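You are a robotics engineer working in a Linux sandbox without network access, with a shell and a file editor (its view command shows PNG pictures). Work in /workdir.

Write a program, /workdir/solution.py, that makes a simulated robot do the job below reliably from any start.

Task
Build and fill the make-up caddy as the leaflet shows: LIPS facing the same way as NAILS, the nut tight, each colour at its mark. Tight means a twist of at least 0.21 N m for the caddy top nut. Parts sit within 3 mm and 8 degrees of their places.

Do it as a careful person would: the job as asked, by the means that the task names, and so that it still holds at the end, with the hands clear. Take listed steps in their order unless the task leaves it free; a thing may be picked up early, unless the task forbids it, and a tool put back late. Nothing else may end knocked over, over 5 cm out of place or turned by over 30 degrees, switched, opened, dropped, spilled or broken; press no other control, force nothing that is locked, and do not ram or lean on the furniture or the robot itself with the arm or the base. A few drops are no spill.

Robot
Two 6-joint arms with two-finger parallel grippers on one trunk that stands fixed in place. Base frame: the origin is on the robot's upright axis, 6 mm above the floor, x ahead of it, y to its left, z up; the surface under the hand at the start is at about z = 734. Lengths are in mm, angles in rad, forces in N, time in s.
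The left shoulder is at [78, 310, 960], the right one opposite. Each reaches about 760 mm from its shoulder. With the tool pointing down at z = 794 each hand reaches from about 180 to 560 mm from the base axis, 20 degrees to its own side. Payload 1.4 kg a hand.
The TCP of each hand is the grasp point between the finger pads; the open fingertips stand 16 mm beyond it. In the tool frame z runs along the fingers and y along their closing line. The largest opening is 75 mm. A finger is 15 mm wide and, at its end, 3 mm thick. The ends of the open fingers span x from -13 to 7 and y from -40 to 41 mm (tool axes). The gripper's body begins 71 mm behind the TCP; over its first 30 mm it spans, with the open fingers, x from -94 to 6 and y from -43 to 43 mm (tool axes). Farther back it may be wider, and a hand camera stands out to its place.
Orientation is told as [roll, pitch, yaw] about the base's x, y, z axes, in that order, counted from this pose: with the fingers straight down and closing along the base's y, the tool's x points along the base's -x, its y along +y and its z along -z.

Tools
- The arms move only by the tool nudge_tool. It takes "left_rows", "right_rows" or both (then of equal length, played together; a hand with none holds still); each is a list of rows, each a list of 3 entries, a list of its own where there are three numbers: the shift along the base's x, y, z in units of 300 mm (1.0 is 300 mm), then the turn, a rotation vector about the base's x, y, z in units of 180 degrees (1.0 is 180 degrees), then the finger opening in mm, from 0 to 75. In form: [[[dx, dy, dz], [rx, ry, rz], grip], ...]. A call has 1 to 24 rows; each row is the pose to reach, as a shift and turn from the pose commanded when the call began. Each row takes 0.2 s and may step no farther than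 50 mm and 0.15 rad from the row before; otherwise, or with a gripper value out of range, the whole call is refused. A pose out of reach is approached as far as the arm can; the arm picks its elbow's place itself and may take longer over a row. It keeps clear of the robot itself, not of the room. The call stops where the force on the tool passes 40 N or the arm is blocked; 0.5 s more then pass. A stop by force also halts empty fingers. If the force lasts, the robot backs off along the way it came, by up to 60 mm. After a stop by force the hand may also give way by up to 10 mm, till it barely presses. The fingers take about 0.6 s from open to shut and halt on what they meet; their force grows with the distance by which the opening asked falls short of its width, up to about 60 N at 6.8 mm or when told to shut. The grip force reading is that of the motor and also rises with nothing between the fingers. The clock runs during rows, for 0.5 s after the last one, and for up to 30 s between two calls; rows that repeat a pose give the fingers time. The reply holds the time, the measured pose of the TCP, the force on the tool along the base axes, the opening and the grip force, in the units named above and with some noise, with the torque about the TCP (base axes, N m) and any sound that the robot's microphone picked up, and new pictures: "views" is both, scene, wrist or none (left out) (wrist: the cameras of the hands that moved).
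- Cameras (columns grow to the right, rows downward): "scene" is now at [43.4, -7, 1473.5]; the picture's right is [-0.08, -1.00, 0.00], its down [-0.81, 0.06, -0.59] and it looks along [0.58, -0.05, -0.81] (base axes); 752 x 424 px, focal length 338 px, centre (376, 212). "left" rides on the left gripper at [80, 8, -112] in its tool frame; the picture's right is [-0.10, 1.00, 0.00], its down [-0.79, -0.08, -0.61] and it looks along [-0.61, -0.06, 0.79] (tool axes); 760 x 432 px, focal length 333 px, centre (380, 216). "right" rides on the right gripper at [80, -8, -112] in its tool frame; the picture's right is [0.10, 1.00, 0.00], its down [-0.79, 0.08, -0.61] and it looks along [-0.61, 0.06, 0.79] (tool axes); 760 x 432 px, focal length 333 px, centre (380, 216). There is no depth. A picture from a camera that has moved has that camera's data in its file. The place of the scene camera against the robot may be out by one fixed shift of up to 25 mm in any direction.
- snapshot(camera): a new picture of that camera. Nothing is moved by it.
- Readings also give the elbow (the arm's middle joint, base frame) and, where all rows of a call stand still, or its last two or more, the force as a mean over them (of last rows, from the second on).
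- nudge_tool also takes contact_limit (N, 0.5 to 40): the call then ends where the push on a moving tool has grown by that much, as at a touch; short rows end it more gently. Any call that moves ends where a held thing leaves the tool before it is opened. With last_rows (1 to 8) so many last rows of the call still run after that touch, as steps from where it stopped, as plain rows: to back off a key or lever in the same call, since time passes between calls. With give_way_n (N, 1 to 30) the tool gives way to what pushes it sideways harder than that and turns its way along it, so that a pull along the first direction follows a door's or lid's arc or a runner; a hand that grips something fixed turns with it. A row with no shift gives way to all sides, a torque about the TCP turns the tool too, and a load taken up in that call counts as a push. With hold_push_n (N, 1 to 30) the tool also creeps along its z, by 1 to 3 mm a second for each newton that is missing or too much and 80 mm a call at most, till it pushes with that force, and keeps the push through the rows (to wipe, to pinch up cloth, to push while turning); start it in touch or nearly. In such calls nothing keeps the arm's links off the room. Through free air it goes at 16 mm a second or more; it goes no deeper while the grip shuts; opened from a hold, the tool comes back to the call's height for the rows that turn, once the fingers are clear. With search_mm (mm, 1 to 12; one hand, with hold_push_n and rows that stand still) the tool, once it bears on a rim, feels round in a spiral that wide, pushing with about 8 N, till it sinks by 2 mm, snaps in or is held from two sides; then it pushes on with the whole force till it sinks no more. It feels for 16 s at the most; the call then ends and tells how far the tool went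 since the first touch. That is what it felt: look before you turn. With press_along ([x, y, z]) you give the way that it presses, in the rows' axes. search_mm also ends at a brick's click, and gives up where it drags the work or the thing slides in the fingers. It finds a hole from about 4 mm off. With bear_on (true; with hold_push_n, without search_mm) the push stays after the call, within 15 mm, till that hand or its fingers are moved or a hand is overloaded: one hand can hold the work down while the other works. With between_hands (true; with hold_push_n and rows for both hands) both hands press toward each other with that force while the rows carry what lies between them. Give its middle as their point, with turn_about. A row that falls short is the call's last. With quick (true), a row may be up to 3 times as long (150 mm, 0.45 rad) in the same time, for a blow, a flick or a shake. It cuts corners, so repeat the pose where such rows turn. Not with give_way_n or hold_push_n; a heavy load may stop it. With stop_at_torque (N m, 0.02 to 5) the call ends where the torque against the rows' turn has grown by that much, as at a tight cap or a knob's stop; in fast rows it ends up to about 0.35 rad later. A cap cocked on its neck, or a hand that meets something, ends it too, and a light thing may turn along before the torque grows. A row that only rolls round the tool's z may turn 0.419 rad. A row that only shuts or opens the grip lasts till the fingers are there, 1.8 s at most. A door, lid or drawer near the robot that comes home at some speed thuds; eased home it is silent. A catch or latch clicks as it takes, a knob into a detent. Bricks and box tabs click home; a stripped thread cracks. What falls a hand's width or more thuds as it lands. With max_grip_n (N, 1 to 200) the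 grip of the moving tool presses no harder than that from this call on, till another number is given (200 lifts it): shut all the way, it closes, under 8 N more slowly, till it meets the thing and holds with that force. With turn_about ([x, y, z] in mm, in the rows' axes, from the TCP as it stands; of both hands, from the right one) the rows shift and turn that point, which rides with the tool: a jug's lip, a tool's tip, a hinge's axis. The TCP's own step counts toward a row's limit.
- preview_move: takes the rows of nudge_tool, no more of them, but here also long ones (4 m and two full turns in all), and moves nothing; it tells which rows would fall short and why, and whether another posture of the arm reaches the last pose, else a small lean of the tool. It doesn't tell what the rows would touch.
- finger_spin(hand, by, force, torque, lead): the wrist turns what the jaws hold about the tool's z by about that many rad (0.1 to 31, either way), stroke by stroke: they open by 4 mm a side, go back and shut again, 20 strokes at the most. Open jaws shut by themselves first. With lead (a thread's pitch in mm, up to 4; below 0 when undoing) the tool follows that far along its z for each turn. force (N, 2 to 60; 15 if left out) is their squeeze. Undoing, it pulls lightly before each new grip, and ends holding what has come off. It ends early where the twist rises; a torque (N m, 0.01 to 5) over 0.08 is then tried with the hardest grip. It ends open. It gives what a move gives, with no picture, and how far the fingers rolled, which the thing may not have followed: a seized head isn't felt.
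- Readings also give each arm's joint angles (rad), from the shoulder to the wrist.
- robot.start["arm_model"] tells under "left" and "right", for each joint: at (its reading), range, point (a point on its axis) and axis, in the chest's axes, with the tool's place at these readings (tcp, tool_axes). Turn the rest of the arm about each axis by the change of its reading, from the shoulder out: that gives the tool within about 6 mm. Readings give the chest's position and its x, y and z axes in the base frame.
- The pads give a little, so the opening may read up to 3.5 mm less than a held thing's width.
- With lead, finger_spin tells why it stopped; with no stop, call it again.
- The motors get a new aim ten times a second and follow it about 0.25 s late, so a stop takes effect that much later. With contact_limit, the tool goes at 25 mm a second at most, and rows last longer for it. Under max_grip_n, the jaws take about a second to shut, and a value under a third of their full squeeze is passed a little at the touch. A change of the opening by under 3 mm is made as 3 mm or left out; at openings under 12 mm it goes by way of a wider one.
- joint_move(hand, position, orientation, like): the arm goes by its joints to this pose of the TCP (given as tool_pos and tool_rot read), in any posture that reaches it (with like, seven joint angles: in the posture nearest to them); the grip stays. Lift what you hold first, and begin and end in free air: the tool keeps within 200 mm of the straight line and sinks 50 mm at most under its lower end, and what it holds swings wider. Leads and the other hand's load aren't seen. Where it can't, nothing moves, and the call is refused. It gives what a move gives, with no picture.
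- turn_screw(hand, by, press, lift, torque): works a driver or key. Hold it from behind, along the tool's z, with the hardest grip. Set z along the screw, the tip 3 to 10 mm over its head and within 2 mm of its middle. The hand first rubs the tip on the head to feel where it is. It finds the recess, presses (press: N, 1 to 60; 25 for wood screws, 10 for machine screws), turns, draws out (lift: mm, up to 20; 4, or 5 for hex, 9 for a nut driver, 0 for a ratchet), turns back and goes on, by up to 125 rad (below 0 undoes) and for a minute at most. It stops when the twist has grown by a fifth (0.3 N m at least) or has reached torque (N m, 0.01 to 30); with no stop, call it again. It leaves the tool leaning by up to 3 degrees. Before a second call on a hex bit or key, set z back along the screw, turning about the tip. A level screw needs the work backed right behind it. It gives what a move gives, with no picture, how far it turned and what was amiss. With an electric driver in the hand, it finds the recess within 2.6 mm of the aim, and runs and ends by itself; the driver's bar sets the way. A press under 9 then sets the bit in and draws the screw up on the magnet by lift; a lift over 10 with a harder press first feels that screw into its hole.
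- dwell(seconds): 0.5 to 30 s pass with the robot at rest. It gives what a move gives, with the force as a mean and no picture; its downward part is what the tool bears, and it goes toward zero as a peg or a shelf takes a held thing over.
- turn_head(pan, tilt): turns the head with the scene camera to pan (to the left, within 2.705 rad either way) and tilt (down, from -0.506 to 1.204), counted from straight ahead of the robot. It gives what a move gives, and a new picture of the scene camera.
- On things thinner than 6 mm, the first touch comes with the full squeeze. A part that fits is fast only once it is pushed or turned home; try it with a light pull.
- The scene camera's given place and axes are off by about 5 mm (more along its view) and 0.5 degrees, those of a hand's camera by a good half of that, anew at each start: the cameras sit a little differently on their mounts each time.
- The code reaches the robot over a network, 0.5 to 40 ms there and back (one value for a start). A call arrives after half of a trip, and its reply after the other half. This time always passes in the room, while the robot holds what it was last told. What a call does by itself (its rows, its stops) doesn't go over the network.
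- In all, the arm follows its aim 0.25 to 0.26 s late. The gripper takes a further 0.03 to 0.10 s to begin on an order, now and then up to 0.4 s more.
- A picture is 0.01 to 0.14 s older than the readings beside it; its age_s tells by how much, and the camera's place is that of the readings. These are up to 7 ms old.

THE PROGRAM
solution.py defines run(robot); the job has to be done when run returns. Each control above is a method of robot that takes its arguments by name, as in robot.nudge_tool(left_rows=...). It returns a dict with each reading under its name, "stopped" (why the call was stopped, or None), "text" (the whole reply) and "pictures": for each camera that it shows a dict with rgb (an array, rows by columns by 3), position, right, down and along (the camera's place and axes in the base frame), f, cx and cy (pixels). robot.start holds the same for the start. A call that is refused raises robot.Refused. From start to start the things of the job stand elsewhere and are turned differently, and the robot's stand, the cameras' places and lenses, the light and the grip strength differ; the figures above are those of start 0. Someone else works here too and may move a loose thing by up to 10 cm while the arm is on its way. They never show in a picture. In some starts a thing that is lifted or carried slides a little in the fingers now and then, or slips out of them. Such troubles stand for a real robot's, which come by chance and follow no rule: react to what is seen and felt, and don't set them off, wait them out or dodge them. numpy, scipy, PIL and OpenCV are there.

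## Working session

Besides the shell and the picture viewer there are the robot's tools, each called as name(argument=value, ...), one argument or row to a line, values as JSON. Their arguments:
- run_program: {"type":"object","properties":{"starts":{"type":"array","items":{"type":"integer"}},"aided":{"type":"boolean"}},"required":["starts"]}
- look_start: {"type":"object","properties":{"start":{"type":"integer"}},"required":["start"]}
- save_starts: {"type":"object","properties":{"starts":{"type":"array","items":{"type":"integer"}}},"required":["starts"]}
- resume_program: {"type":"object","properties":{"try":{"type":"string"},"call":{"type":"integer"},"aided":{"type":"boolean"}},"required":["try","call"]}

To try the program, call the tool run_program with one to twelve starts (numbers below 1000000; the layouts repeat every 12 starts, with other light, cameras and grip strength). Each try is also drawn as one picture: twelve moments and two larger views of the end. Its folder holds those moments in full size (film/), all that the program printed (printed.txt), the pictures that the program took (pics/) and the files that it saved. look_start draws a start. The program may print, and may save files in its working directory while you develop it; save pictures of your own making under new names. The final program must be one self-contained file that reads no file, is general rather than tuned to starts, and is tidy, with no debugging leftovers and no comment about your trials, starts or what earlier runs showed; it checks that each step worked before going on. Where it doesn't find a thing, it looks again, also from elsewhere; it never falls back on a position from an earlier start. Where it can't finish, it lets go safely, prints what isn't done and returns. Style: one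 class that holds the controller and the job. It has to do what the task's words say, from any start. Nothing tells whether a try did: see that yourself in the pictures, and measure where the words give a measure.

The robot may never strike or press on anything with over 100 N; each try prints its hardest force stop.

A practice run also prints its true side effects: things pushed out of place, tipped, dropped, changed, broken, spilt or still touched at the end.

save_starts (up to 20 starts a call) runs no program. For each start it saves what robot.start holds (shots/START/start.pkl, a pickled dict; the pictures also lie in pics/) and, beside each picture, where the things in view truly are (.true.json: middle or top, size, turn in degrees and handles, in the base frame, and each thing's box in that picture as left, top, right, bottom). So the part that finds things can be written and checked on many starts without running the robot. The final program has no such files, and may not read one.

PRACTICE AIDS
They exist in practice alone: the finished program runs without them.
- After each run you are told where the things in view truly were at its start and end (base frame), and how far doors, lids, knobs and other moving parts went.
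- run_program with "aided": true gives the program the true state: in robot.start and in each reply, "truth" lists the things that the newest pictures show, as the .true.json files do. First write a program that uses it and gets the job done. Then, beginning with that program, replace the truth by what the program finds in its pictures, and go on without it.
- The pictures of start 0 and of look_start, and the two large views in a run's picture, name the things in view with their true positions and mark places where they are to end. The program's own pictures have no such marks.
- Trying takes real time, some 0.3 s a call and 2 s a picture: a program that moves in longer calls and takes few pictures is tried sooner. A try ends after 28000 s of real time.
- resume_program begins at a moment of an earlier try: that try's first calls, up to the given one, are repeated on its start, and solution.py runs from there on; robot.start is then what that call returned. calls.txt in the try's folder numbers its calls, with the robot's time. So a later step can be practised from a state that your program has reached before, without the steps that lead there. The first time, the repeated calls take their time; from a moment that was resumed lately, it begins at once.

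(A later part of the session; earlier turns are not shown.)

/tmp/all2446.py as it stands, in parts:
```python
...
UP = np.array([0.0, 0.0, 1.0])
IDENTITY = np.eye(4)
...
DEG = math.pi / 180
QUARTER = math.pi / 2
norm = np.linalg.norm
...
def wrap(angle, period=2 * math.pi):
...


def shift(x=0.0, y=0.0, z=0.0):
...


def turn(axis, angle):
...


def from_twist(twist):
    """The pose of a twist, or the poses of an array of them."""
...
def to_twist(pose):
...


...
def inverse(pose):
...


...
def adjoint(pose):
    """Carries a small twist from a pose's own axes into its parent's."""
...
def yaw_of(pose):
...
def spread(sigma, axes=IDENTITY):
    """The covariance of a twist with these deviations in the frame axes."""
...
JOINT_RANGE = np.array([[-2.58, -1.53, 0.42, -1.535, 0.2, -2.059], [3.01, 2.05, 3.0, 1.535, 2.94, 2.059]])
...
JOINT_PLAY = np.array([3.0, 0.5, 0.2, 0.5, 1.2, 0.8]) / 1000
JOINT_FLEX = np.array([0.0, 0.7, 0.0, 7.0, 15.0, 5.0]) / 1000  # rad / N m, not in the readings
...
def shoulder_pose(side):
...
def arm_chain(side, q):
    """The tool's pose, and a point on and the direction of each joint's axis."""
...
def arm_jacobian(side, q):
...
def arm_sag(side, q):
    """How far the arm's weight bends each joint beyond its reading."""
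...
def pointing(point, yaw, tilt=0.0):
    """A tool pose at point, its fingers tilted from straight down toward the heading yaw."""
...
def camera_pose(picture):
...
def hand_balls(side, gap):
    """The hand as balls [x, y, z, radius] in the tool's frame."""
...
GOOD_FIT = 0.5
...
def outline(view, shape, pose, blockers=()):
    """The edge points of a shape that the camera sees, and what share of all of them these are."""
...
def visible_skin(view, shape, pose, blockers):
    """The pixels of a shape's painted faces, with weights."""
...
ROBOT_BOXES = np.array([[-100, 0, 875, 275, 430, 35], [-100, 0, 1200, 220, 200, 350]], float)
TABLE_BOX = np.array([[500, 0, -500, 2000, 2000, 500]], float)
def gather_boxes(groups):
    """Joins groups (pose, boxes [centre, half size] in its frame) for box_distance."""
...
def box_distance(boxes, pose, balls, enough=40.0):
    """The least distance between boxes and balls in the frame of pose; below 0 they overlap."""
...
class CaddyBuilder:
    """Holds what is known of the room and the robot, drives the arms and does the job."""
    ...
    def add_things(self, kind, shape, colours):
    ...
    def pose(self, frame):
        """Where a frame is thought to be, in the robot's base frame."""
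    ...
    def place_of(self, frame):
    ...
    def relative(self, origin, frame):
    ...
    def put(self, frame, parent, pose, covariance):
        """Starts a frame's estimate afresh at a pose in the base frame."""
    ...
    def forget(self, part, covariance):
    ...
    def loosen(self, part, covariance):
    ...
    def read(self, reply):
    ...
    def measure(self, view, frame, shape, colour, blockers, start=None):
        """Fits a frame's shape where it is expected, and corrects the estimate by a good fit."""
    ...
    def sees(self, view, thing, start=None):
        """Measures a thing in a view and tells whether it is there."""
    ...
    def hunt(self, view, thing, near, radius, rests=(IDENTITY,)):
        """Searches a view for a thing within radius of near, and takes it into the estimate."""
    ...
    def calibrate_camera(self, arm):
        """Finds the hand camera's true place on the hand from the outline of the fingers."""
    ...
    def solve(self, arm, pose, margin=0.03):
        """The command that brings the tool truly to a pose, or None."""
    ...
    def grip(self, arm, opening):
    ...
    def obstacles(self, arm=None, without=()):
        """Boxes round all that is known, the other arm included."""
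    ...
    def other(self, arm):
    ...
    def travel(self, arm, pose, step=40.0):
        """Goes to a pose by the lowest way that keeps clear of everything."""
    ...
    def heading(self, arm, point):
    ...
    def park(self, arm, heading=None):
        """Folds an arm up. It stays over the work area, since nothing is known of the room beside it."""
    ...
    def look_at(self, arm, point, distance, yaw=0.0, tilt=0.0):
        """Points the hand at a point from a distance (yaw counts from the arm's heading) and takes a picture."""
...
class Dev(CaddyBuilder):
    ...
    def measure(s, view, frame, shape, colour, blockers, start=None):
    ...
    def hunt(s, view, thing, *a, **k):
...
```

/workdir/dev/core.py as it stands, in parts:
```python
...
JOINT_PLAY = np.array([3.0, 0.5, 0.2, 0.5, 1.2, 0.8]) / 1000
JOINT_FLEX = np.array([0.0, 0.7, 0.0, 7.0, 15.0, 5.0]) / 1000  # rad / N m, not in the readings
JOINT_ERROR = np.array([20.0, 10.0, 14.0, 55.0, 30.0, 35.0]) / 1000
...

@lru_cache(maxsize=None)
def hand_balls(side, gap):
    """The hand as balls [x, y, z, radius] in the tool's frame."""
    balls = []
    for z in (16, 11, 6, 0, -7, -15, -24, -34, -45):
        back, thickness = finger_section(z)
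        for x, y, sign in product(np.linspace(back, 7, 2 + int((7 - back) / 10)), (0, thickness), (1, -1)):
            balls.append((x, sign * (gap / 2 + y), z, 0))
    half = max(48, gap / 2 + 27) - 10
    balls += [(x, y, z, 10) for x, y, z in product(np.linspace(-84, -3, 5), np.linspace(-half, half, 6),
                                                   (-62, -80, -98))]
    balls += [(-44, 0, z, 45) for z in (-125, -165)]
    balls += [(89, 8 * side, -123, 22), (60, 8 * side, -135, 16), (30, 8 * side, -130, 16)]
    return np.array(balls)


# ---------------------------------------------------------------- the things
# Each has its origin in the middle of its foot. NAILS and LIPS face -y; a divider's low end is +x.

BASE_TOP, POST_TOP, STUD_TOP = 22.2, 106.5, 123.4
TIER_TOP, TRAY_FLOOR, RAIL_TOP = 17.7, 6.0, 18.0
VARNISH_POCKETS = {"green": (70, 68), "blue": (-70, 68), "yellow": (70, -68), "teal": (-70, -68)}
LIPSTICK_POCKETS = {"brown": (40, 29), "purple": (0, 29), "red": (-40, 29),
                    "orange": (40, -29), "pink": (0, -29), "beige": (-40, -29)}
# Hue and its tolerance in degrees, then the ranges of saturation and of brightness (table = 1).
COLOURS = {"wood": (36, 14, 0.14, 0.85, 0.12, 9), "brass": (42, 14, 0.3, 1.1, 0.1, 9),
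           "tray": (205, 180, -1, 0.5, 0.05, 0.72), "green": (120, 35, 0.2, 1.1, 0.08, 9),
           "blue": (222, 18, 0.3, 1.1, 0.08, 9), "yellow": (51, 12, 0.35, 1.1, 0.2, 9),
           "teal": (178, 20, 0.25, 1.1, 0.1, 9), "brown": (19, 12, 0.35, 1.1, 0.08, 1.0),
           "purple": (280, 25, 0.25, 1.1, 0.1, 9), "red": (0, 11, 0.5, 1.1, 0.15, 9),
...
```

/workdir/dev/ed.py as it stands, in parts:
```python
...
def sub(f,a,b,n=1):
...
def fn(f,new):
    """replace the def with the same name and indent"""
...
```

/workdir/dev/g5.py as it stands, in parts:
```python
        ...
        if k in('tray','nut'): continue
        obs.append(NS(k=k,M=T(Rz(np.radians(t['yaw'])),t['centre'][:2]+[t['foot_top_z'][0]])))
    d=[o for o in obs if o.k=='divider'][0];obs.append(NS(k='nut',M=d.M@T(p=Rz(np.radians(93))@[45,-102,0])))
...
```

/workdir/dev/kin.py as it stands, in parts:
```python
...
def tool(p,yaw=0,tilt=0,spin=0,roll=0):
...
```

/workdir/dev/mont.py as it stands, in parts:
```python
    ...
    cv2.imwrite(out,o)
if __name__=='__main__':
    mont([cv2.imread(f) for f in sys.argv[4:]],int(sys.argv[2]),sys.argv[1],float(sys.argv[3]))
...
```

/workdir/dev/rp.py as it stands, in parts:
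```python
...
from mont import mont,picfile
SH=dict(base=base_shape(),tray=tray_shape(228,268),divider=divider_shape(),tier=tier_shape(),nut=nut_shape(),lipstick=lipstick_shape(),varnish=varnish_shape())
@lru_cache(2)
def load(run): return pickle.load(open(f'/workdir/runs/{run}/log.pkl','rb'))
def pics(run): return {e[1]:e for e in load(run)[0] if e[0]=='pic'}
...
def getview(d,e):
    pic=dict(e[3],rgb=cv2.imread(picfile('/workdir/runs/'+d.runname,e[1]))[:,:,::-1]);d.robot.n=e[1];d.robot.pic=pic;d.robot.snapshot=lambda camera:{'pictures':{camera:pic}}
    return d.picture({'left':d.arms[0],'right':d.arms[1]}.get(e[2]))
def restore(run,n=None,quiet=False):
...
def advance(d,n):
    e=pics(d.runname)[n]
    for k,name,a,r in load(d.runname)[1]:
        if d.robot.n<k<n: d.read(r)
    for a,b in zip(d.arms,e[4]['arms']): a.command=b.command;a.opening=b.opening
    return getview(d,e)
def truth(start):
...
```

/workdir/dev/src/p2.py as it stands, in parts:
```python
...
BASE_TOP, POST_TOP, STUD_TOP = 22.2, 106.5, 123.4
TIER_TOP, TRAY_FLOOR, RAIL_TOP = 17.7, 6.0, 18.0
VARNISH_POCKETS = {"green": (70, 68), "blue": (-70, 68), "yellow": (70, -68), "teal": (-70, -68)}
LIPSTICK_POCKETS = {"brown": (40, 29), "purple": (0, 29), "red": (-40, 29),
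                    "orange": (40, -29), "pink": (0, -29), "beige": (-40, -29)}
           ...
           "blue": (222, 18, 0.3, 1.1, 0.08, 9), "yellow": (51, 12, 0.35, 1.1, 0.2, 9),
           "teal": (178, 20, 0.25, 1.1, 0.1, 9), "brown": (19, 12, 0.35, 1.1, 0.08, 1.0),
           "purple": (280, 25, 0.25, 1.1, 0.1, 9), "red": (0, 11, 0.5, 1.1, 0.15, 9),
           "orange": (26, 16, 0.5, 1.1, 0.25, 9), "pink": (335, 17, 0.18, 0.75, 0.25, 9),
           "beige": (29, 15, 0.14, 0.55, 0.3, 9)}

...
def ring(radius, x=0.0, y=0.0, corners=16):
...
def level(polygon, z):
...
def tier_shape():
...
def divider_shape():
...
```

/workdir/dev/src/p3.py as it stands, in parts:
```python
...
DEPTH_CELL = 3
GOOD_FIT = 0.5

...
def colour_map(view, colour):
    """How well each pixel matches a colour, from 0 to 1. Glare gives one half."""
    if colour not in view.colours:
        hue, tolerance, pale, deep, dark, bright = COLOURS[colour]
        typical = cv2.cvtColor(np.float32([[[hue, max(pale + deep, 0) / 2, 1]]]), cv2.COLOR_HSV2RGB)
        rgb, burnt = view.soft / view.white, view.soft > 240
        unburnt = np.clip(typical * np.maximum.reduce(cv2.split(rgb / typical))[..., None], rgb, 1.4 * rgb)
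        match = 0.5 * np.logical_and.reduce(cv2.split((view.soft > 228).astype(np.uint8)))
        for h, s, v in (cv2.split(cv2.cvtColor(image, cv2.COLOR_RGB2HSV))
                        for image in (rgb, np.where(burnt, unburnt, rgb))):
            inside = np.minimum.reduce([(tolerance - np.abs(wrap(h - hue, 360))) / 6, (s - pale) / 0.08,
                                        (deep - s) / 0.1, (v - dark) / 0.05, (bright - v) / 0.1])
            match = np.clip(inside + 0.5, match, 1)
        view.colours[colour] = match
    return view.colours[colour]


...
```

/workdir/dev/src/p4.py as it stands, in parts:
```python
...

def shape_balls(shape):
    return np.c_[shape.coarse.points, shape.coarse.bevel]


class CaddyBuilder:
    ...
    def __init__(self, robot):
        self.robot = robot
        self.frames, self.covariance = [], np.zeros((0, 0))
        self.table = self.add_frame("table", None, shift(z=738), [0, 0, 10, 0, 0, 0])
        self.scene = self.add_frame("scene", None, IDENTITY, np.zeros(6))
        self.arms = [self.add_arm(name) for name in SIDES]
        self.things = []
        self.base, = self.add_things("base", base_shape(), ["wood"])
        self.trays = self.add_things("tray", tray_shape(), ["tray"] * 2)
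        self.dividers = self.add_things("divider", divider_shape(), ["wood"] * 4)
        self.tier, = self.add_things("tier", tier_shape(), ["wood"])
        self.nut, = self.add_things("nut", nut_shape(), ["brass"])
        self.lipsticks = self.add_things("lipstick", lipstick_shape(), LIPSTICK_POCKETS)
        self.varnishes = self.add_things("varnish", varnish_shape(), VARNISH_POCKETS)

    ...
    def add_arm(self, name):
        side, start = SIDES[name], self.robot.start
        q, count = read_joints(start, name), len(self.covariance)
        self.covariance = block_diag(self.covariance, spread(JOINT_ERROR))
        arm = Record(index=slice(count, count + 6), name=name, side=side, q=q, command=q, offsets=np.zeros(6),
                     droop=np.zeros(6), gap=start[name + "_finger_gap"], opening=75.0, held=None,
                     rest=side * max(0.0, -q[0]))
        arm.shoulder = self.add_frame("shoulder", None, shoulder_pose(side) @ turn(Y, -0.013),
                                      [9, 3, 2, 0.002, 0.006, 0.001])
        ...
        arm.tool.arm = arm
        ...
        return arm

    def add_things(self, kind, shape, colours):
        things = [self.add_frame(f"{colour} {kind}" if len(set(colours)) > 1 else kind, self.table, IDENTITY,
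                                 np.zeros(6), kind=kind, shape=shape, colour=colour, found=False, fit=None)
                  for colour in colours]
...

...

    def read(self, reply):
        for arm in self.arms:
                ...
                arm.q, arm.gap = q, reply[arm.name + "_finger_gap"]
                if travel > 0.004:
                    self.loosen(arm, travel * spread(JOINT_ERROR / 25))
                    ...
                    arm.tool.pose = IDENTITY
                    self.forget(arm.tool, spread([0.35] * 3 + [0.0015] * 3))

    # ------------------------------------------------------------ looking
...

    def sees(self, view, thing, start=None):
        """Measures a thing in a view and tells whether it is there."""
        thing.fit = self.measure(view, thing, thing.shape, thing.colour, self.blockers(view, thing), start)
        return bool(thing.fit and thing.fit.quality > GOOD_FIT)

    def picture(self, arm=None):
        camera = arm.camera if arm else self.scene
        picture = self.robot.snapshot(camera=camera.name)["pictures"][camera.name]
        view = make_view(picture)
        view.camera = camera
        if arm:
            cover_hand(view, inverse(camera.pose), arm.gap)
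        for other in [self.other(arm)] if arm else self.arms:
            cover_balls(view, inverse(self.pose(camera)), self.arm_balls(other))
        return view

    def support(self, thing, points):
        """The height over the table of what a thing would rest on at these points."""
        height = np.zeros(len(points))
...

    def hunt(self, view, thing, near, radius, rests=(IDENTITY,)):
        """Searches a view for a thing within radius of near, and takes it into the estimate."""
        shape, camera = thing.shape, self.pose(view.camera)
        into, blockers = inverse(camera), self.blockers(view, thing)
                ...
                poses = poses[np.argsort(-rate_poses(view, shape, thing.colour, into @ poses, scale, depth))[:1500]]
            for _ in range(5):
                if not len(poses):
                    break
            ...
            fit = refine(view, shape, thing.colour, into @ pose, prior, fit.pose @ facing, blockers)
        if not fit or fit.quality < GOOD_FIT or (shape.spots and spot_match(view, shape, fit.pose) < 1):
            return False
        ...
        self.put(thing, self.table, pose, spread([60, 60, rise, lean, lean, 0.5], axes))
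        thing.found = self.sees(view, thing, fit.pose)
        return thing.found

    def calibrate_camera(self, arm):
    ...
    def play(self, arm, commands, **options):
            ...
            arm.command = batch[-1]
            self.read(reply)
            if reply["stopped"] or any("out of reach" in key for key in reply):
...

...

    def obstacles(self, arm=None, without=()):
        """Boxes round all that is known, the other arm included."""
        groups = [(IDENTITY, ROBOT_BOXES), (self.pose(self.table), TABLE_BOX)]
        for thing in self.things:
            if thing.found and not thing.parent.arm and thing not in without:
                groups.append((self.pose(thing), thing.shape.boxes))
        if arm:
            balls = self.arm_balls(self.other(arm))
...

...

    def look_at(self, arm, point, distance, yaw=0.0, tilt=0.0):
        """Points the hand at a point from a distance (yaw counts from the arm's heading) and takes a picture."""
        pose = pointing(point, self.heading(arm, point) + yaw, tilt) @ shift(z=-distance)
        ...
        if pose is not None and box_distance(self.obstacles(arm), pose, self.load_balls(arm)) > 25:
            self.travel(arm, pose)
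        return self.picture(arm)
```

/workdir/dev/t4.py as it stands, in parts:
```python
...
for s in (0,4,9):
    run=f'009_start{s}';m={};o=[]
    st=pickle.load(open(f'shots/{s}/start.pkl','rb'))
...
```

```bash
cd /workdir && cat > dev/t5.py <<'EOF'
from rp import *
from scipy.optimize import least_squares
# collect independent camera<-thing measurements on the right arm, then fit arm models
D=[]
for s in (0,1,4,8,9,10):
    run=f'009_start{s}';ns=[n for n,e in pics(run).items() if e[2]=='right'];d,v=restore(run,ns[7],True);T=truth(s);a=d.arms[1]
    b=[t for t in T if 'base' in t['name']][0];off=d.place_of(d.base)-np.r_[b['centre'][:2],-6]
    for t in d.things:
        if t is not d.base: t.found=False
    for t in d.lipsticks+d.varnishes:
        u=[x for x in T if x['name'].startswith(t.colour)][0];d.put(t,d.table,shift(*(np.r_[u['centre'][:2],0]+off))@turn(Z,u['yaw']*DEG),spread([4,4,.5,.01,.01,.03]));t.found=True
    th=[d.base]+d.lipsticks+d.varnishes;V=[]
    for i,n in enumerate(ns[7:]+ns[:7]):
        e=pics(run)[n];b=e[4]['arms'][1];a.q,a.command,a.gap=b.q,b.command,b.gap;v=getview(d,e);a.tool.pose=IDENTITY;d.forget(a.tool,spread([1.5]*3+[.008]*3));F=[]
        for k,t in enumerate(th):
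            if outline(v,t.shape,d.relative(v.camera,t)).share>.4 and d.sees(v,t): F.append((k,t.fit.pose,t.fit.information))
        V.append((a.q,a.command,F))
    B=[x[2][0][1] for x in V[-7:-3]];print(s,[to_twist(b@inverse(B[0]))[3:]*1e3 for b in B[1:]],[(b[:3,3]-B[0][:3,3]) for b in B[1:2]])
    D.append((V,[d.pose(t) for t in th],a.camera.pose,a.offsets))
pickle.dump(D,open('dev/t5.pkl','wb'))
EOF
python3 dev/t5.py | sed 's/array//g'; cat > dev/t6.py <<'EOF'
from rp import *
from scipy.optimize import least_squares
D=pickle.load(open('dev/t5.pkl','rb'));FL=JOINT_FLEX.copy();JOINT_FLEX[:]=1
S=dict(off=[.04]*6,base=[9,3,3,.005,.01,.001],mount=[.4,.4,.4,.002,.002,.002],tool=[2,2,2,.02,.02,.02],flex=[0,.003,.003,.02,.02,.02],lash=[.005]*6,scale=[.03]*6)
for ks in sys.argv[1:]:
    ks=['off','base','mount']+[k for k in ks.split(',') if k in S];print(ks)
    for V,P,cam,off in D:
        g=[arm_sag(-1,q) for q,c,F in V];W=[[np.linalg.cholesky(np.linalg.inv(np.linalg.inv(H+1e-6*np.eye(6))+spread([.1]*3+[.001]*3))).T for k,A,H in F] for q,c,F in V];n=len(ks)
        def res(x):
            p={k:x[6*i:6*i+6]*S[k] for i,k in enumerate(ks)};G=lambda k:p.get(k,np.zeros(6));y=x[6*n:].reshape(-1,6);r=[x]
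            Q=shift(z=y[-1,0]*10)@np.array(P)@from_twist(y[:11]*[30,30,.3,.003,.003,.1]);wb=from_twist(y[11:-1]*([.35]*3+[.0015]*3))
            for i,(q,c,F) in enumerate(V):
                C=shoulder_pose(-1)@turn(Y,-.013)@from_twist(G('base'))@arm_chain(-1,q+G('off')+(FL+G('flex'))*g[i]+(JOINT_PLAY+G('lash'))*np.tanh((q-c)/.003)+G('scale')*(q-V[0][0]))[0]@wb[i]@from_twist(G('tool'))@cam@from_twist(G('mount'))
                for (k,A,H),w in zip(F,W[i]): M=inverse(C@A)@Q[k];r.append(w@np.r_[M[:3,3],M[2,1],M[0,2],M[1,0]])
            return np.concatenate(r)
        x=np.zeros(6*(n+12+len(V)))
        for it in range(3): r=res(x);J=np.array([(res(x+e*1e-4)-r)/1e-4 for e in np.eye(len(x))]).T;x-=np.linalg.lstsq(J,r,rcond=None)[0]
        y=x[6*n:].reshape(-1,6)[11:-1];print(' wob',round((y**2).sum()),'all',round(r@r),len(r)-len(x),*[f'{k} {x[6*i:6*i+6]*S[k]*([1,1,1,1e3,1e3,1e3] if k in("base","tool") else 1e3)}' for i,k in enumerate(ks) if i>2],norm(y,axis=1) if n==3 else '')
EOF
python3 dev/t6.py - flex scale flex,scale,lash,tool | cut -c1-230
```

```text
0 [([ 0.5,  0.3, -0.3]), ([-2.9, -0.7,  4.2]), ([-2.9, -0.2,  4.3])] [([ 0. , -0.1,  0.2])]
1 [([ 0.9, -1.3,  1.8]), ([ 0.5, -1.6,  1.8]), ([ 0.5, -1.5,  1.8])] [([-0.8, -0.2, -0.5])]
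4 [([0.3, 0.2, 0. ]), ([10.8,  3.5, -0.2]), ([11.9,  3.8,  0. ])] [([ 0., -0.,  0.])]
8 [([-0.2,  0.3, -0. ]), ([ 0.9,  0.3, -0.1]), ([-1. ,  0.5, -0.3])] [([0., 0., 0.])]
9 [([ 0.1, -0.1, -0.1]), ([0.5, 0.8, 0.3]), ([-3.1,  0. ,  0.1])] [([0., 0., 0.])]
10 [([ 0. , -0.1, -0. ]), ([4.2, 1.5, 1.1]), ([5. , 1.3, 1.1])] [([ 0.,  0., -0.])]
['off', 'base', 'mount']
 wob 271 all 432 348 [5.7 3.4 5.3 2.2 8.  4.  3.2 3.2 3.5 4.  5.9 4.6 2.9]
 wob 52 all 218 402 [3.7 3.5 2.4 1.2 2.4 2.2 1.5 0.5 0.5 0.4 1.1 1.3 1.6]
 wob 163 all 297 414 [4.1 2.9 4.2 5.3 7.1 4.2 1.1 1.2 1.8 1.6 2.7 2.1 1.8]
 wob 36 all 161 426 [2.8 1.7 2.6 1.  1.6 1.2 1.3 1.5 1.5 1.1 1.7 1.6 1.1]
 wob 32 all 171 480 [1.7 1.5 1.2 0.8 1.8 1.9 1.7 1.3 0.6 2.3 2.3 0.9 1.4]
 wob 26 all 104 408 [2.6 0.5 1.8 1.3 1.5 1.  0.9 0.8 1.  0.9 2.  1.3 1.4]
['off', 'base', 'mount', 'flex']
 wob 241 all 398 348 flex [-0.   1.6  0.1 -6.7 18.3  1.4] 
 wob 50 all 216 402 flex [-0.   0.2  2.5 -2.8  0.6  1. ] 
 wob 125 all 253 414 flex [-0.   2.6 -0.6 -5.1 -3.3 -1.2] 
 wob 34 all 158 426 flex [ 0.   0.4  1.3 -4.5 -2.1  0.7] 
 wob 28 all 165 480 flex [-0.   0.9  0.4 -3.6  1.6 -0.9] 
 wob 25 all 103 408 flex [ 0.   0.3  0.5 -1.1  1.4  0.4] 
['off', 'base', 'mount', 'scale']
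 wob 202 all 362 348 scale [ -5.1   6.3  -0.4   1.7 -39.3  -0.7] 
 wob 45 all 210 402 scale [ 1.6  6.1  2.7 -3.  -6.9 -0.9] 
 wob 116 all 243 414 scale [-1.5 14.4 -8.6  6.2  1.8  0.5] 
 wob 33 all 154 426 scale [ 2.6  6.5  4.7 -3.  -6.6  0. ] 
 wob 23 all 159 480 scale [ 3.5  8.  -3.   2.7 -9.1  0.2] 
 wob 23 all 100 408 scale [  1.2   2.5   0.3  -1.4 -10.8  -0.3] 
['off', 'base', 'mount', 'flex', 'scale', 'lash', 'tool']
 wob 154 all 302 348 flex [ -0.   -1.6   0.5 -13.3   1.8  -1.1] scale [ -2.3  12.9  -8.8 -12.4 -56.7   0.9] lash [-2.2  0.9 -0.6 -0.9 -1.4 -1.2] tool [-3.3 -0.5 -0.5  0.7 -3.8 -2.7] 
 wob 35 all 199 402 flex [-0.   0.6  1.4 -3.4  0.5  0.1] scale [  1.    3.5   4.9  -2.6 -13.2  -2. ] lash [ 0.8 -0.4 -1.2 -1.3 -1.1 -0.6] tool [-0.  -0.  -1.2 -1.1  0.9 -6.1] 
 wob 74 all 198 414 flex [  0.    0.5   2.9 -10.8  -2.7   0.1] scale [ -1.9   9.3 -19.8  -3.3  35.1   1.6] lash [-3.6  0.2  0.5 -0.3 -0.1 -1.5] tool [-0.9 -0.2  0.5  0.4  7.1  2.1] 
 wob 28 all 146 426 flex [-0.   0.4  0.4 -5.4 -0.2 -0.1] scale [ 2.4  3.7  1.4 -4.6 -2.2  0.7] lash [-0.9 -0.  -0.  -0.4  0.3 -0. ] tool [-0.6  0.1  0.6 -1.7  1.3  7. ] 
 wob 21 all 155 480 flex [-0.   0.2  0.9 -2.   0.5 -1.6] scale [ 3.6  6.4 -3.8 -0.3 -1.7 -0. ] lash [ 0.3  0.2 -0.1 -0.4  0.8  0. ] tool [-0.2  0.2  0.4 -0.4  0.5  8.1] 
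 wob 17 all 93 408 flex [-0.   0.3  0.4 -0.7 -3.8  0.5] scale [  0.9   1.    0.9  -2.4 -11.3   0.8] lash [-0.2  0.  -0.3 -0.9  0.3  0.8] tool [-0.8 -0.5 -0.5  0.3 -0.1 -8.7] 
```

```bash
cd /workdir && sed -e 's/wb=from_twist(y\[11:-1\]\*(\[.35\]\*3+\[.0015\]\*3))/wb=y[11:-1]*.004/; s/q+G(.off.)+/q+wb[i]+G("off")+/; s/@wb\[i\]@/@/; s/for V,P,cam,off in D:/for V,P,cam,off in D[:3:2]:/' dev/t6.py > dev/t7.py; cat >> dev/t7.py <<'EOF'
        for i,(q,c,F) in enumerate(V): print((y[i]*4).round().astype(int),(g[i]*10).round().astype(int),((q-c)*1e3).round().astype(int),len(F))
EOF
python3 dev/t7.py - | cut -c1-100
```

```text
['off', 'base', 'mount']
 wob 32 all 171 348 [2.4 2.3 2.4 1.  1.7 1.4 1.3 1.1 1.4 1.4 0.8 1.  1. ]
[ 5  2 -6  2  0  5] [  0 110  50   0   0   0] [  1  37 -42  18  16   6] 11
[ 5 -1  1  1  1  7] [  0 101  53   2   0   0] [ 4 17 -7  5 10  3] 10
[ 0 -3  2  0 -9  0] [  0 101  53   2   0   0] [ -4  12   4  -2  -7 -10] 9
[ 2 -2 -1  2  0  1] [  0 123  53   3   0   0] [  4 -28  35 -23  12   8] 6
[-2  0  5  3 -2  0] [  0 125  52   3   0   0] [ -2  11 -45  24  -7  -8] 5
[ 4  1 -2 -2  2  3] [  0 128  57   6   0   0] [ -4  21 -22  18  14   3] 2
[-2  1 -1 -2  2 -3] [  0 110  52   4   0   0] [  1 -37  61 -37  -3   6] 1
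[-2  1 -1 -2  2 -2] [  0 110  52   4   0   0] [  1 -37  61 -37  -3   6] 1
[-4  1 -1 -2  0 -3] [  0 110  51   4   0   0] [  2 -28  43 -25   0   3] 1
[-4  1 -1 -2  1 -3] [  0 110  51   4   0   0] [  2 -28  43 -25   0   3] 1
[ 1  0  2  2  0 -1] [  0 121  52   3   0   0] [  0 -25  39 -18   0  -1] 1
[ 0 -1  3  1  2 -2] [  0 121  53   3   0   0] [ 5  2 16 -9 11  5] 1
[-2  1  1  1  1 -3] [  0 121  52   3   0   0] [ -5  -2  -2   4 -11  -9] 9
 wob 13 all 125 414 [1.5 0.8 2.  1.4 1.4 0.8 0.4 0.4 0.6 0.4 0.6 0.6 0.6]
[ 3 -2 -2  3  2  1] [  0 110  52   1   0   0] [-1 13  9 -6  8  7] 11
[-1 -2  0  1 -2  0] [  0 118  52   1   0   0] [  3 -21  21 -10  10   4] 11
[-3 -3  4 -1 -5 -2] [  0 119  51   1   0   0] [-7 -2 -7  5 -7 -8] 9
[ 3  4 -1  0  1 -1] [  0 126  54   4   0   0] [  1 -27  30  -4  10   8] 6
[ 3  5  0 -1 -1 -1] [  0 127  54   3   0   0] [ -4  -3  25 -16  -5  -5] 6
[-3  1  0 -1  1  0] [  0 131  58   7   0   0] [ 1 11 -8  9 11  7] 3
[ 0  0 -1  0  0  1] [  0 109  51   3   0   0] [ -2 -21  17   7  -5  -6] 3
[ 0  0 -1  0  0  1] [  0 109  51   3   0   0] [ -2 -21  17   7  -5  -6] 3
[ 1 -1  0 -1  2  0] [  0 110  50   3   0   0] [-3 -6 -8  8 -6 -2] 3
[-1 -1 -1 -1  0 -1] [  0 110  51   3   0   0] [ -1 -10  -1   3  -3  -2] 3
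[-2 -1  1 -1  1  0] [  0 119  52   2   0   0] [  0 -18  10  13  -2  -1] 3
[ 2  0  1 -1  1  1] [  0 119  51   2   0   0] [ 2  2  1 -5  3  6] 1
[-1  1 -1  1  0  1] [  0 118  51   2   0   0] [-4 -4  5  0 -6 -6] 7
```

```bash
cd /workdir/dev && python3 - <<'EOF'
from ed import *
sub('p1','JOINT_FLEX =','JOINT_WOBBLE = np.array([3.0, 2.0, 3.0, 3.0, 4.0, 4.0]) / 1000\nJOINT_FLEX =')
sub('p4','''                    self.forget(arm.tool, spread([0.35] * 3 + [0.0015] * 3))
''','''                    root = adjoint(inverse(arm_chain(arm.side, q)[0])) @ arm_jacobian(arm.side, q) * JOINT_WOBBLE
                    self.forget(arm.tool, root @ root.T + spread([0.25] * 3 + [0.001] * 3))
''')
sub('p4','if travel > 0.004:','if travel > 0.004 or arm is moved:')
sub('p4','def read(self, reply):','def read(self, reply, moved=None):')
sub('p4','self.read(reply)','self.read(reply, arm)')
sub('p4','found=False, fit=None)','fit=None, found=False,\n                                 known=False, sightings=0, area=None, fallen=False, tints=[])')
sub('p2','''"brown": (19, 12, 0.35, 1.1, 0.08, 1.0)''','''"brown": (15, 14, 0.3, 1.1, 0.06, 0.9)''')
sub('p2','''(29, 15, 0.14, 0.55, 0.3, 9)}''','''(29, 16, 0.1, 0.55, 0.3, 9)}
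# Hue, saturation and brightness of the lipsticks' sides, which tell the similar ones apart.
LIPSTICK_TINTS = {"brown": (12, 0.62, 0.2), "purple": (276, 0.58, 0.41), "red": (0, 0.74, 0.55),
                  "orange": (18, 0.79, 0.62), "pink": (343, 0.46, 0.75), "beige": (25, 0.4, 0.7)}''')
sub('p3','''        match = 0.5 * np.logical_and.reduce(cv2.split((view.soft > 228).astype(np.uint8)))''','''        match = 0.5 * (np.minimum.reduce(cv2.split(view.soft / np.minimum(view.white + 5, 228))) > 1)''')
sub('p3','GOOD_FIT = 0.5','GOOD_FIT, SURE_FIT = 0.52, 0.68')
sub('p4','if thing.found and not thing.parent.arm and thing not in without:\n                groups.append((self.pose(thing), thing.shape.boxes))\n','''if thing.known and not thing.parent.arm and thing not in without:
                groups.append((self.pose(thing), thing.shape.boxes))
                if thing.kind == "tray":
                    groups.append(fences(self.pose(thing), 1 if thing is self.trays[0] else -1))
''')
sub('p4','''def obstacles(self, arm=None, without=()):
        """Boxes round all that is known, the other arm included."""
        groups = [(IDENTITY, ROBOT_BOXES), (self.pose(self.table), TABLE_BOX)]''','''def obstacles(self, arm=None, without=(), extra=()):
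        """Boxes round all that is known; for an arm, round the other arm too."""
        groups = [(IDENTITY, ROBOT_BOXES), (self.pose(self.table), TABLE_BOX), *extra]''')
sub('p4','def shape_balls(','''def fences(tray, side):
    """Boxes that stand for whatever is behind a tray and on its outer side."""
    axes = shift(*tray[:3, 3]) @ turn(Z, wrap(yaw_of(tray), QUARTER))
    return axes, np.array([[310, 0, 150, 100, 300, 150], [0, 250 * side, 58, 135, 100, 58]], float)


def shape_balls(''')
sub('p4','''def hunt(self, view, thing, near, radius, rests=(IDENTITY,)):
        """Searches a view for a thing within radius of near, and takes it into the estimate."""
        shape, camera = thing.shape, self.pose(view.camera)''','''def hunt(self, view, thing, bar=SURE_FIT):
        """Searches a view for a thing within its area, and takes it into the estimate."""
        shape, camera, (near, radius) = thing.shape, self.pose(view.camera), thing.area
        rests = [IDENTITY]''')
sub('p4','for _ in range(5):\n                if not len(poses)','for _ in range(8 if thing.kind in ("tray", "tier") else 5):\n                if not len(poses)')
sub('p4','if not fit or fit.quality < GOOD_FIT or (','if not fit or fit.quality < bar or (')
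sub('p4','''        thing.found = self.sees(view, thing, fit.pose)
        return thing.found
''','''        thing.sightings, thing.tints = 0, []
        thing.found = thing.known = self.sees(view, thing, fit.pose)
        return thing.found

    def observe(self, view):
        """Measures all that a hand's camera shows, and searches the view for what is missing."""
        arm, shown = view.camera.parent.arm, []
        for thing in self.things:
            thing.fit = None
            if thing.found and thing.kind != "tray":
                line = outline(view, thing.shape, self.relative(view.camera, thing), self.blockers(view, thing))
                if line.share > 0.3 or line.length > 250:
                    shown.append((line.length, thing))
        shown = [thing for _, thing in sorted(shown, key=lambda entry: -entry[0])]
        missed = [thing for thing in shown if not self.sees(view, thing)]
        if missed and all(thing in missed for thing in shown if thing is not arm.held):
            self.loosen(arm.tool, 9 * self.covariance[arm.tool.index, arm.tool.index])
        for thing in missed:
            if thing.fit and thing.fit.share > 0.5 and thing.parent is self.table:
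                self.loosen(thing, spread([2, 2, 0.2, 0.005, 0.005, 3 / thing.shape.size]))
            if not self.sees(view, thing) and thing.parent is self.table and thing.fit and thing.fit.share > 0.5:
                if thing.sightings < 2:
                    thing.found = thing.known = False
                elif thing.fit.quality < 0.4:
                    thing.found, thing.area = False, (self.place_of(thing), 170)
        for bar in (0.82, SURE_FIT):
            for thing in self.things:
                if thing.area and not thing.found and (bar > SURE_FIT or (thing.fit and thing.fit.quality > GOOD_FIT)):
                    self.hunt(view, thing, bar)

    def look(self, arm):
        self.observe(self.picture(arm))
''')
fn('p4','''
    def sees(self, view, thing, start=None):
        """Measures a thing in a view and tells whether it is there."""
        blockers = self.blockers(view, thing)
        thing.fit = self.measure(view, thing, thing.shape, thing.colour, blockers, start)
        if not self.in_sight(thing):
            return False
        thing.sightings += thing.fit.quality > SURE_FIT and thing.fit.share > 0.4
        index, weight = visible_skin(view, thing.shape, thing.fit.pose, blockers)
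        sides = view.soft[index][(weight > 0.1) & (np.abs(thing.shape.skin[:, 5]) < 0.5)]
        if len(sides) > 2:
            thing.tints.append(np.median(sides, axis=0) / view.white)
        return True

    @staticmethod
    def in_sight(thing):
        return bool(thing.fit and thing.fit.quality > GOOD_FIT)
''')
sub('p4','''            self.travel(arm, pose)
        return self.picture(arm)
''','''            return self.travel(arm, pose)
        return False
''')
sub('p4','def look_at(','def point_at(')
sub('p4',"heading) and takes a picture.","heading), if it can.")
sub('p4','''        self.dividers = self.add_things("divider", divider_shape(), ["wood"] * 4)
        self.tier, = self.add_things("tier", tier_shape(), ["wood"])
''','''        self.tier, = self.add_things("tier", tier_shape(), ["wood"])
        self.dividers = self.add_things("divider", divider_shape(), ["wood"] * 4)
''')
s=open('src/p2.py').read().rstrip('\n')+'''


@lru_cache(maxsize=None)
def grasps(kind):
    """The ways to hold a thing: the tool's pose in its frame, the width, the opening to come with, a cost."""
    quarters = range(0, 360, 90)
    if kind == "base":
        table = [((0, 0, z), yaw, tilt, 12, 40, (z - 55) / 25 + abs(tilt - 15) / 40)
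                 for z, yaw, tilt in product((55, 75, 104), quarters, range(0, 61, 10))]
    elif kind == "divider":
        table = [((x, 0, z), yaw, tilt, 6.2, 24, abs(x + 12) / 20 + abs(tilt - 15) / 25)
                 for (x, z), yaw, tilt in product(((-20, 71), (-12, 70), (-4, 68), (5, 60)), (0, 180), range(0, 46, 5))]
    elif kind == "varnish":
        table = [((0, 0, 61), yaw, tilt, 15, 42, abs(tilt - 20) / 20)
                 for yaw, tilt in product(range(0, 360, 10), range(10, 61, 5))]
    elif kind == "lipstick":
        table = [((0, 0, 59), yaw, tilt, 20, 40, abs(tilt - 25) / 20) for yaw, tilt in product(quarters, range(10, 61, 5))]
    elif kind == "nut":
        table = [((0, 0, 23), yaw, tilt, 27.5, 52, tilt / 8) for yaw, tilt in product(range(0, 360, 15), range(0, 41, 5))]
    else:
        walls = [(0, 0, 90, 37.4, 0), (0, 29, 0, 59.4, 0.7), (0, -29, 0, 59.4, 0.7), (40, 0, 90, 37.4, 3), (-40, 0, 90, 37.4, 3)]
        return [Record(pose=pointing((x, y, TIER_TOP - 7), (across + yaw) * DEG, tilt * DEG) @ shift(-0.5, 0, -15),
                       width=width, opening=width + 14, cost=cost + abs(tilt - 15) / 20)
                for (x, y, across, width, cost), yaw, tilt in product(walls, (90, 270), range(0, 56, 5))]
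    return [Record(pose=pointing(point, yaw * DEG, tilt * DEG) @ shift(0 if kind == "nut" else 4), width=width,
                   opening=opening, cost=cost) for point, yaw, tilt, width, opening, cost in table]

'''
open('src/p2.py','w').write(s)
EOF
sed -i 's/d.read(r)/d.read(r,d.arms["right_rows" in a])/; s/tray_shape(228,268)/tray_shape()/' rp.py
cat > src/p5.py <<'EOF'
    # ------------------------------------------------------------ finding

    def survey_table(self):
        """Finds the base and the trays with the scene camera, clearing its view as far as needed."""
        large = [self.base] + self.trays
        for thing in large:
            thing.area = np.array([500.0, 0, 740]), 700
        for pan, tilt, inward in ((0, 1.0, None), (-0.3, 0.95, -1), (0.3, 0.95, 1), (0, 0.8, None)):
            for arm in self.arms:
                self.park(arm, -45 * DEG * inward if arm.side == inward else None)
            picture = self.robot.turn_head(pan=pan, tilt=tilt)["pictures"]["scene"]
            self.put(self.scene, None, camera_pose(picture), spread([12, 12, 14, 0.01, 0.01, 0.01]))
            view = self.picture()
            for thing in sorted(large, key=lambda thing: not thing.found):
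                if not (thing.found and self.sees(view, thing)):
                    self.hunt(view, thing, 0.74)
            self.trays.sort(key=lambda tray: -self.place_of(tray)[Y])
            if all(thing.found for thing in large):
                return
        raise RuntimeError("the base or a tray was not found")

    def search(self, arm, things, first=0):
        """Looks round the things' area till each was seen from two sides."""
        views = [(-40, 0, 200, 0), (-20, 0, 160, 40), (-20, 0, 160, -40), (50, 0, 160, 25), (50, 0, 160, -25),
                 (-120, 0, 220, 0), (0, 80, 200, 70), (0, -80, 200, -70), (90, 60, 200, 0), (90, -60, 200, 0),
                 (-60, 0, 120, 85), (-60, 0, 120, -85)]
        self.engage(arm)
        self.grip(arm, 75)
        for x, y, distance, yaw in views:
            wanted = [thing for thing in things if not thing.found or thing.sightings < 2]
            if not wanted:
                break
            point = np.r_[wanted[0].area[0][:2] + [x, y], self.place_of(self.table)[Z] + 30]
            if self.point_at(arm, point, distance, yaw * DEG, 5 * DEG):
                self.look(arm)
        return all(thing.found for thing in things)

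    def calibrate_arm(self, arm):
        """Learns an arm's errors from looking at the base from several sides."""
        middle = self.place_of(self.base) + BASE_TOP * UP
        self.engage(arm)
        self.point_at(arm, middle, 260)
        self.calibrate_camera(arm)
        good = 0
        for distance, yaw in ((260, 0), (210, 50), (210, -50), (300, 25), (300, -25), (350, 0)):
            if good < 3 and self.point_at(arm, middle, distance, yaw * DEG):
                good += self.sees(self.picture(arm), self.base)
        if not good:
            raise RuntimeError(f"the {arm.name} hand's camera does not find the base")

    def name_lipsticks(self):
        """Gives each lipstick the colour that suits it best beside the others."""
        tints = np.float32([[np.median(thing.tints or [np.ones(3)], axis=0) for thing in self.lipsticks]])
        seen, typical = cv2.cvtColor(tints, cv2.COLOR_RGB2HSV)[0][:, None], np.array(list(LIPSTICK_TINTS.values()))
        cost = (np.abs(wrap(seen[..., 0] - typical[:, 0], 360)) / 8 + np.abs(seen[..., 1] - typical[:, 1]) / 0.12
                + np.abs(np.log(seen[..., 2] / typical[:, 2])) / 0.35)
        for thing, column in zip(self.lipsticks, linear_sum_assignment(cost)[1]):
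            thing.colour = list(LIPSTICK_TINTS)[column]
            thing.name = f"{thing.colour} lipstick"

    def survey(self):
        self.survey_table()
        loads = [self.dividers + [self.tier, self.nut], self.lipsticks + self.varnishes]
        for arm, tray in zip(self.arms, self.trays):
            arm.rest = arm.side * max(arm.side * arm.rest, arm.side * self.heading(arm, self.place_of(tray)))
        for arm, tray, things in list(zip(self.arms, self.trays, loads))[::-1]:
            self.calibrate_arm(arm)
            for thing in things:
                thing.area = self.place_of(tray), 230
            if not self.search(arm, things):
                raise RuntimeError("not found: " + ", ".join(thing.name for thing in things if not thing.found))
        self.name_lipsticks()

    # ------------------------------------------------------------ planning

    def effort(self, arm, pose, boxes, opening):
        """What speaks against a tool pose: joints near their ends, and little room round the hand."""
        q = None if pose is None else self.solve(arm, pose)
        if q is None:
            return math.inf
        room = box_distance(boxes, pose, hand_balls(arm.side, round(opening)), 14)
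        strain = np.maximum(0, 1 - np.minimum(q - JOINT_RANGE[0], JOINT_RANGE[1] - q) / 0.4)
        return 3 * strain @ strain + ((14 - room) / 6) ** 2 if room > 1.5 else math.inf

    def grasp_pose(self, arm, thing, grasp):
        """The tool's pose for a grasp, and the lean that it takes to reach it."""
        exact = self.pose(thing) @ grasp.pose
        pose = self.leaned(arm, exact, margin=0.1, most=9 if thing.kind in ("divider", "tier") else 0)
        return pose, 0.0 if pose is None else norm(to_twist(inverse(exact) @ pose)[3:])

    def picks(self, thing):
        """The ways to pick a thing up where it is, as (cost, arm, grasp), the best first."""
        boxes, ways = self.obstacles(without=[thing]), []
        own = gather_boxes([(IDENTITY, thing.shape.boxes)])
        for arm in self.arms:
            if norm(self.place_of(thing)[:2] - arm.shoulder.pose[:2, 3]) < 730:
                body = hand_balls(arm.side, 50)
                for grasp in grasps(thing.kind):
                    pose, lean = self.grasp_pose(arm, thing, grasp)
                    cost = grasp.cost + lean / (2 * DEG) + self.effort(arm, pose, boxes, grasp.opening)
                    if cost < math.inf and box_distance(own, grasp.pose, body[body[:, 3] > 0]) > 5:
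                        ways.append((cost, arm, grasp))
        return sorted(ways, key=lambda way: way[0])

    def plan(self, picks, goals, boxes):
        """The cheapest pick that can also be set down at one of the goals."""
        best = Record(cost=math.inf)
        for cost, arm, grasp in picks:
            if cost >= best.cost:
                break
            for number, goal in enumerate(goals):
                total = cost + self.effort(arm, goal @ grasp.pose, boxes, grasp.width + 8)
                if total < best.cost and self.solve(arm, shift(z=35) @ goal @ grasp.pose, 0.1) is not None:
                    best = Record(cost=total, arm=arm, grasp=grasp, goal=number)
        return best

    def list_steps(self):
        """The leaflet's steps. Seats are the equally good poses of a part on its holder."""
        def step(thing, holder, seat):
            seats = [seat @ turn(Z, 2 * math.pi * k / thing.shape.turns) for k in range(thing.shape.turns)]
            return Record(thing=thing, holder=holder, seats=[seat] if thing is self.tier else seats)

        named = {thing.name: thing for thing in self.things}
        self.dividers.sort(key=lambda thing: self.place_of(thing)[X])
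        return ([step(thing, self.base, turn(Z, k * QUARTER) @ shift(50, 0, SLOT_FLOOR))
                 for k, thing in enumerate(self.dividers)]
                + [step(named[colour + " varnish"], self.base, shift(*at, VARNISH_FLOOR))
                   for colour, at in VARNISH_POCKETS.items()]
                + [step(self.tier, self.base, shift(z=TIER_SEAT)), step(self.nut, self.base, shift(z=NUT_SEAT))]
                + [step(named[colour + " lipstick"], self.tier, shift(*at, LIPSTICK_FLOOR))
                   for colour, at in LIPSTICK_POCKETS.items()])

    def work_place(self):
        """A free place for the base, with room to turn, as near to both shoulders as may be."""
        boxes = self.obstacles(without=[thing for thing in self.things if self.on_base(thing)])
        disc = np.c_[level(ring(141, corners=48), 12), np.zeros(48)]
        left, right = (arm.shoulder.pose[:2, 3] for arm in self.arms)

        def cost(place):
            room = box_distance(boxes, self.pose(self.table) @ shift(*place), disc)
            return (max(norm(place - left) + 40, norm(place - right)) + 1.2 * max(0, 345 - place[X])
                    + 2 * max(0, 300 - place[X]) + 100 * max(0.0, 11.5 - room))

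        return min(np.array(list(product(range(270, 500, 10), range(-300, 301, 10)))), key=cost)

    def on_base(self, thing):
        return thing is not None and (thing is self.base or self.on_base(thing.parent))

    def best_base_pose(self, place, steps):
        """The base's pose at a place that suits these steps best."""
        now, picks, options = self.pose(self.base), [self.picks(step.thing) for step in steps], []
        riders = [thing for thing in self.things if self.on_base(thing)]
        for angle in np.arange(-180, 180, 15) * DEG:
            pose = shift(*place, now[Z, 3]) @ turn(Z, yaw_of(now) + angle)
            groups = [(pose @ self.relative(self.base, thing), thing.shape.boxes) for thing in riders]
            moved, costs = list(riders), []
            for step, ways in zip(steps, picks):
                holder = pose @ shift(z=TIER_SEAT if step.holder is self.tier else 0)
                moved.append(step.thing)
                boxes = self.obstacles(without=moved, extra=groups)
                costs.append(min(self.plan(ways, [holder @ seat for seat in step.seats], boxes).cost, 25))
                groups.append((holder @ step.seats[0], step.thing.shape.boxes))
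            options.append((sum(costs) + 0.7 * abs(angle), pose, costs, [w[0][0] if w else 99 for w in picks]))
        self.dbg = min(options, key=lambda option: option[0])
        return min(options, key=lambda option: option[0])[1]

EOF
cat > src/p9.py <<'EOF'
    def run(self):
        self.survey()


def run(robot):
    CaddyBuilder(robot).run()
EOF
python3 - <<'EOF'
from ed import *
sub('p2','VARNISH_POCKETS = {','SLOT_FLOOR, VARNISH_FLOOR, TIER_SEAT, NUT_SEAT, LIPSTICK_FLOOR = 4.2, 8.0, 89.0, 107.0, 5.0\nVARNISH_POCKETS = {')
fn('p4','''
    def leaned(self, arm, pose, pivot=None, margin=0.1, most=70):
        """The pose, tipped about pivot toward or away from the shoulder till it is in reach, or None."""
        pivot = pose[:3, 3] if pivot is None else pivot
        axes = shift(*pivot) @ turn(Z, self.heading(arm, pivot))
        local = inverse(axes) @ pose
        for angle in sorted(np.arange(-min(most, 30), most + 1, 1.5), key=abs):
            tipped = axes @ turn(Y, -angle * DEG) @ local
            if self.solve(arm, tipped, margin) is not None:
                return tipped
        return None
''')
sub('p4','''    def point_at(''','''    def engage(self, arm):
        """Clears the work area of the other arm."""
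        if self.other(arm).busy:
            self.park(self.other(arm))
        arm.busy, self.other(arm).busy = True, False

    def point_at(''')
sub('p4','rest=side * max','busy=True, rest=side * max')
EOF
cd .. ; cat > dev/t8.py <<'EOF'
from rp import *
def fake(s):
    st=pickle.load(open(f'/workdir/shots/{s}/start.pkl','rb'));d=CaddyBuilder(Record(start=st));T=truth(s);z=[t for t in T if 'base' in t['name']][0]['foot_top_z'][0];d.table.pose=shift(z=z)
    def put(t,P): d.put(t,d.table,P,np.zeros((6,6)));t.found=t.known=True
    def P(t,h): return shift(*t['centre'][:2],z+h)@turn(Z,t['yaw']*DEG)
    g=lambda n:sorted([t for t in T if n in t['name']],key=lambda t:t['centre'][0])
    put(d.base,P(g('base')[0],0));D=P(g('divider')[0],6);put(d.trays[0],D@shift(40,110,-6));put(d.nut,D@shift(100,50));put(d.tier,P(g('tier')[0],18))
    for k,t in enumerate(d.dividers): put(t,D@shift(0,35*k))
    T0=truth(0);u=g('lipstick')[0];u0=[t for t in T0 if t['name']==u['name']][0];M=P(u,6)@inverse(P(u0,6))
    for t in d.lipsticks+d.varnishes: put(t,M@P([x for x in T0 if x['name'].startswith(t.colour)][0],6))
    put(d.trays[1],d.pose(d.lipsticks[-1])@shift(-1,30,-6));return d
if __name__=='__main__':
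  for s in map(int,sys.argv[1:]):
    try: d=fake(s)
    except IndexError: print(s,'no truth');continue
    t=time.time();p=d.work_place();P=d.best_base_pose(p,d.list_steps());print(s,p,round(yaw_of(P)/DEG),round(wrap(yaw_of(P)-yaw_of(d.pose(d.base)))/DEG),'pick',*[f'{x:.0f}' for x in d.dbg[3]],'| all',*[f'{x:.0f}' for x in d.dbg[2]],f'{time.time()-t:.0f}s')
EOF
(python3 dev/t8.py 0 1 2 3 4 5 > /tmp/a & python3 dev/t8.py 6 7 8 9 10 11 > /tmp/b; wait); cat /tmp/a /tmp/b
```

```text
0 [340  20] -46 -30 pick 1 1 1 2 0 0 0 0 4 1 0 0 0 0 0 0 | all 1 1 1 3 0 0 0 0 4 3 0 1 0 0 1 0 5s
1 [270 100] -109 -30 pick 1 1 1 2 0 0 0 0 99 1 0 0 0 0 0 0 | all 1 1 1 25 0 0 25 2 25 3 0 2 0 0 2 0 6s
2 [340  30] -143 15 pick 1 1 1 1 1 1 1 0 0 1 0 0 0 0 0 0 | all 1 1 1 1 1 1 1 0 1 3 0 2 0 0 1 0 4s
3 [330  30] -157 -60 pick 1 1 1 4 0 0 0 0 7 1 0 0 0 0 0 0 | all 1 1 1 4 0 0 0 0 7 3 0 1 0 0 1 0 4s
4 [340 -20] -137 -30 pick 1 1 1 1 1 1 0 0 7 1 0 0 0 0 0 0 | all 1 1 1 2 1 1 0 0 7 3 0 1 0 0 1 0 4s
5 [340  30] 30 -105 pick 1 1 1 1 1 1 0 0 1 1 0 0 0 0 0 0 | all 1 1 1 1 1 1 0 0 2 3 0 1 0 0 1 0 4s
6 [340  20] 119 -135 pick 1 1 1 1 0 0 0 0 4 1 0 0 0 0 0 0 | all 1 1 1 1 0 0 0 0 6 3 0 1 0 0 1 0 4s
7 [330   0] 28 0 pick 1 1 1 1 1 1 0 0 0 1 0 0 0 0 0 0 | all 1 2 1 1 1 1 0 0 1 3 0 1 0 0 1 0 4s
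8 [300 -10] 109 -15 pick 1 1 1 1 1 1 0 0 4 1 0 0 0 0 0 0 | all 2 2 1 1 25 1 0 0 4 3 0 2 0 0 1 0 4s
9 [340 -20] 49 -60 pick 1 1 1 1 1 3 0 0 0 1 0 0 0 0 0 0 | all 1 5 1 1 1 3 0 0 1 3 0 1 0 0 1 0 4s
10 [330 -50] 119 120 pick 1 1 1 1 0 0 0 0 4 1 0 0 0 0 0 0 | all 1 1 1 1 0 0 0 0 4 3 0 1 0 0 1 0 4s
11 [340  30] 123 -75 pick 1 1 1 1 0 0 0 0 2 1 0 0 0 0 0 0 | all 1 1 1 1 0 0 0 0 2 3 0 1 0 0 1 0 4s
```

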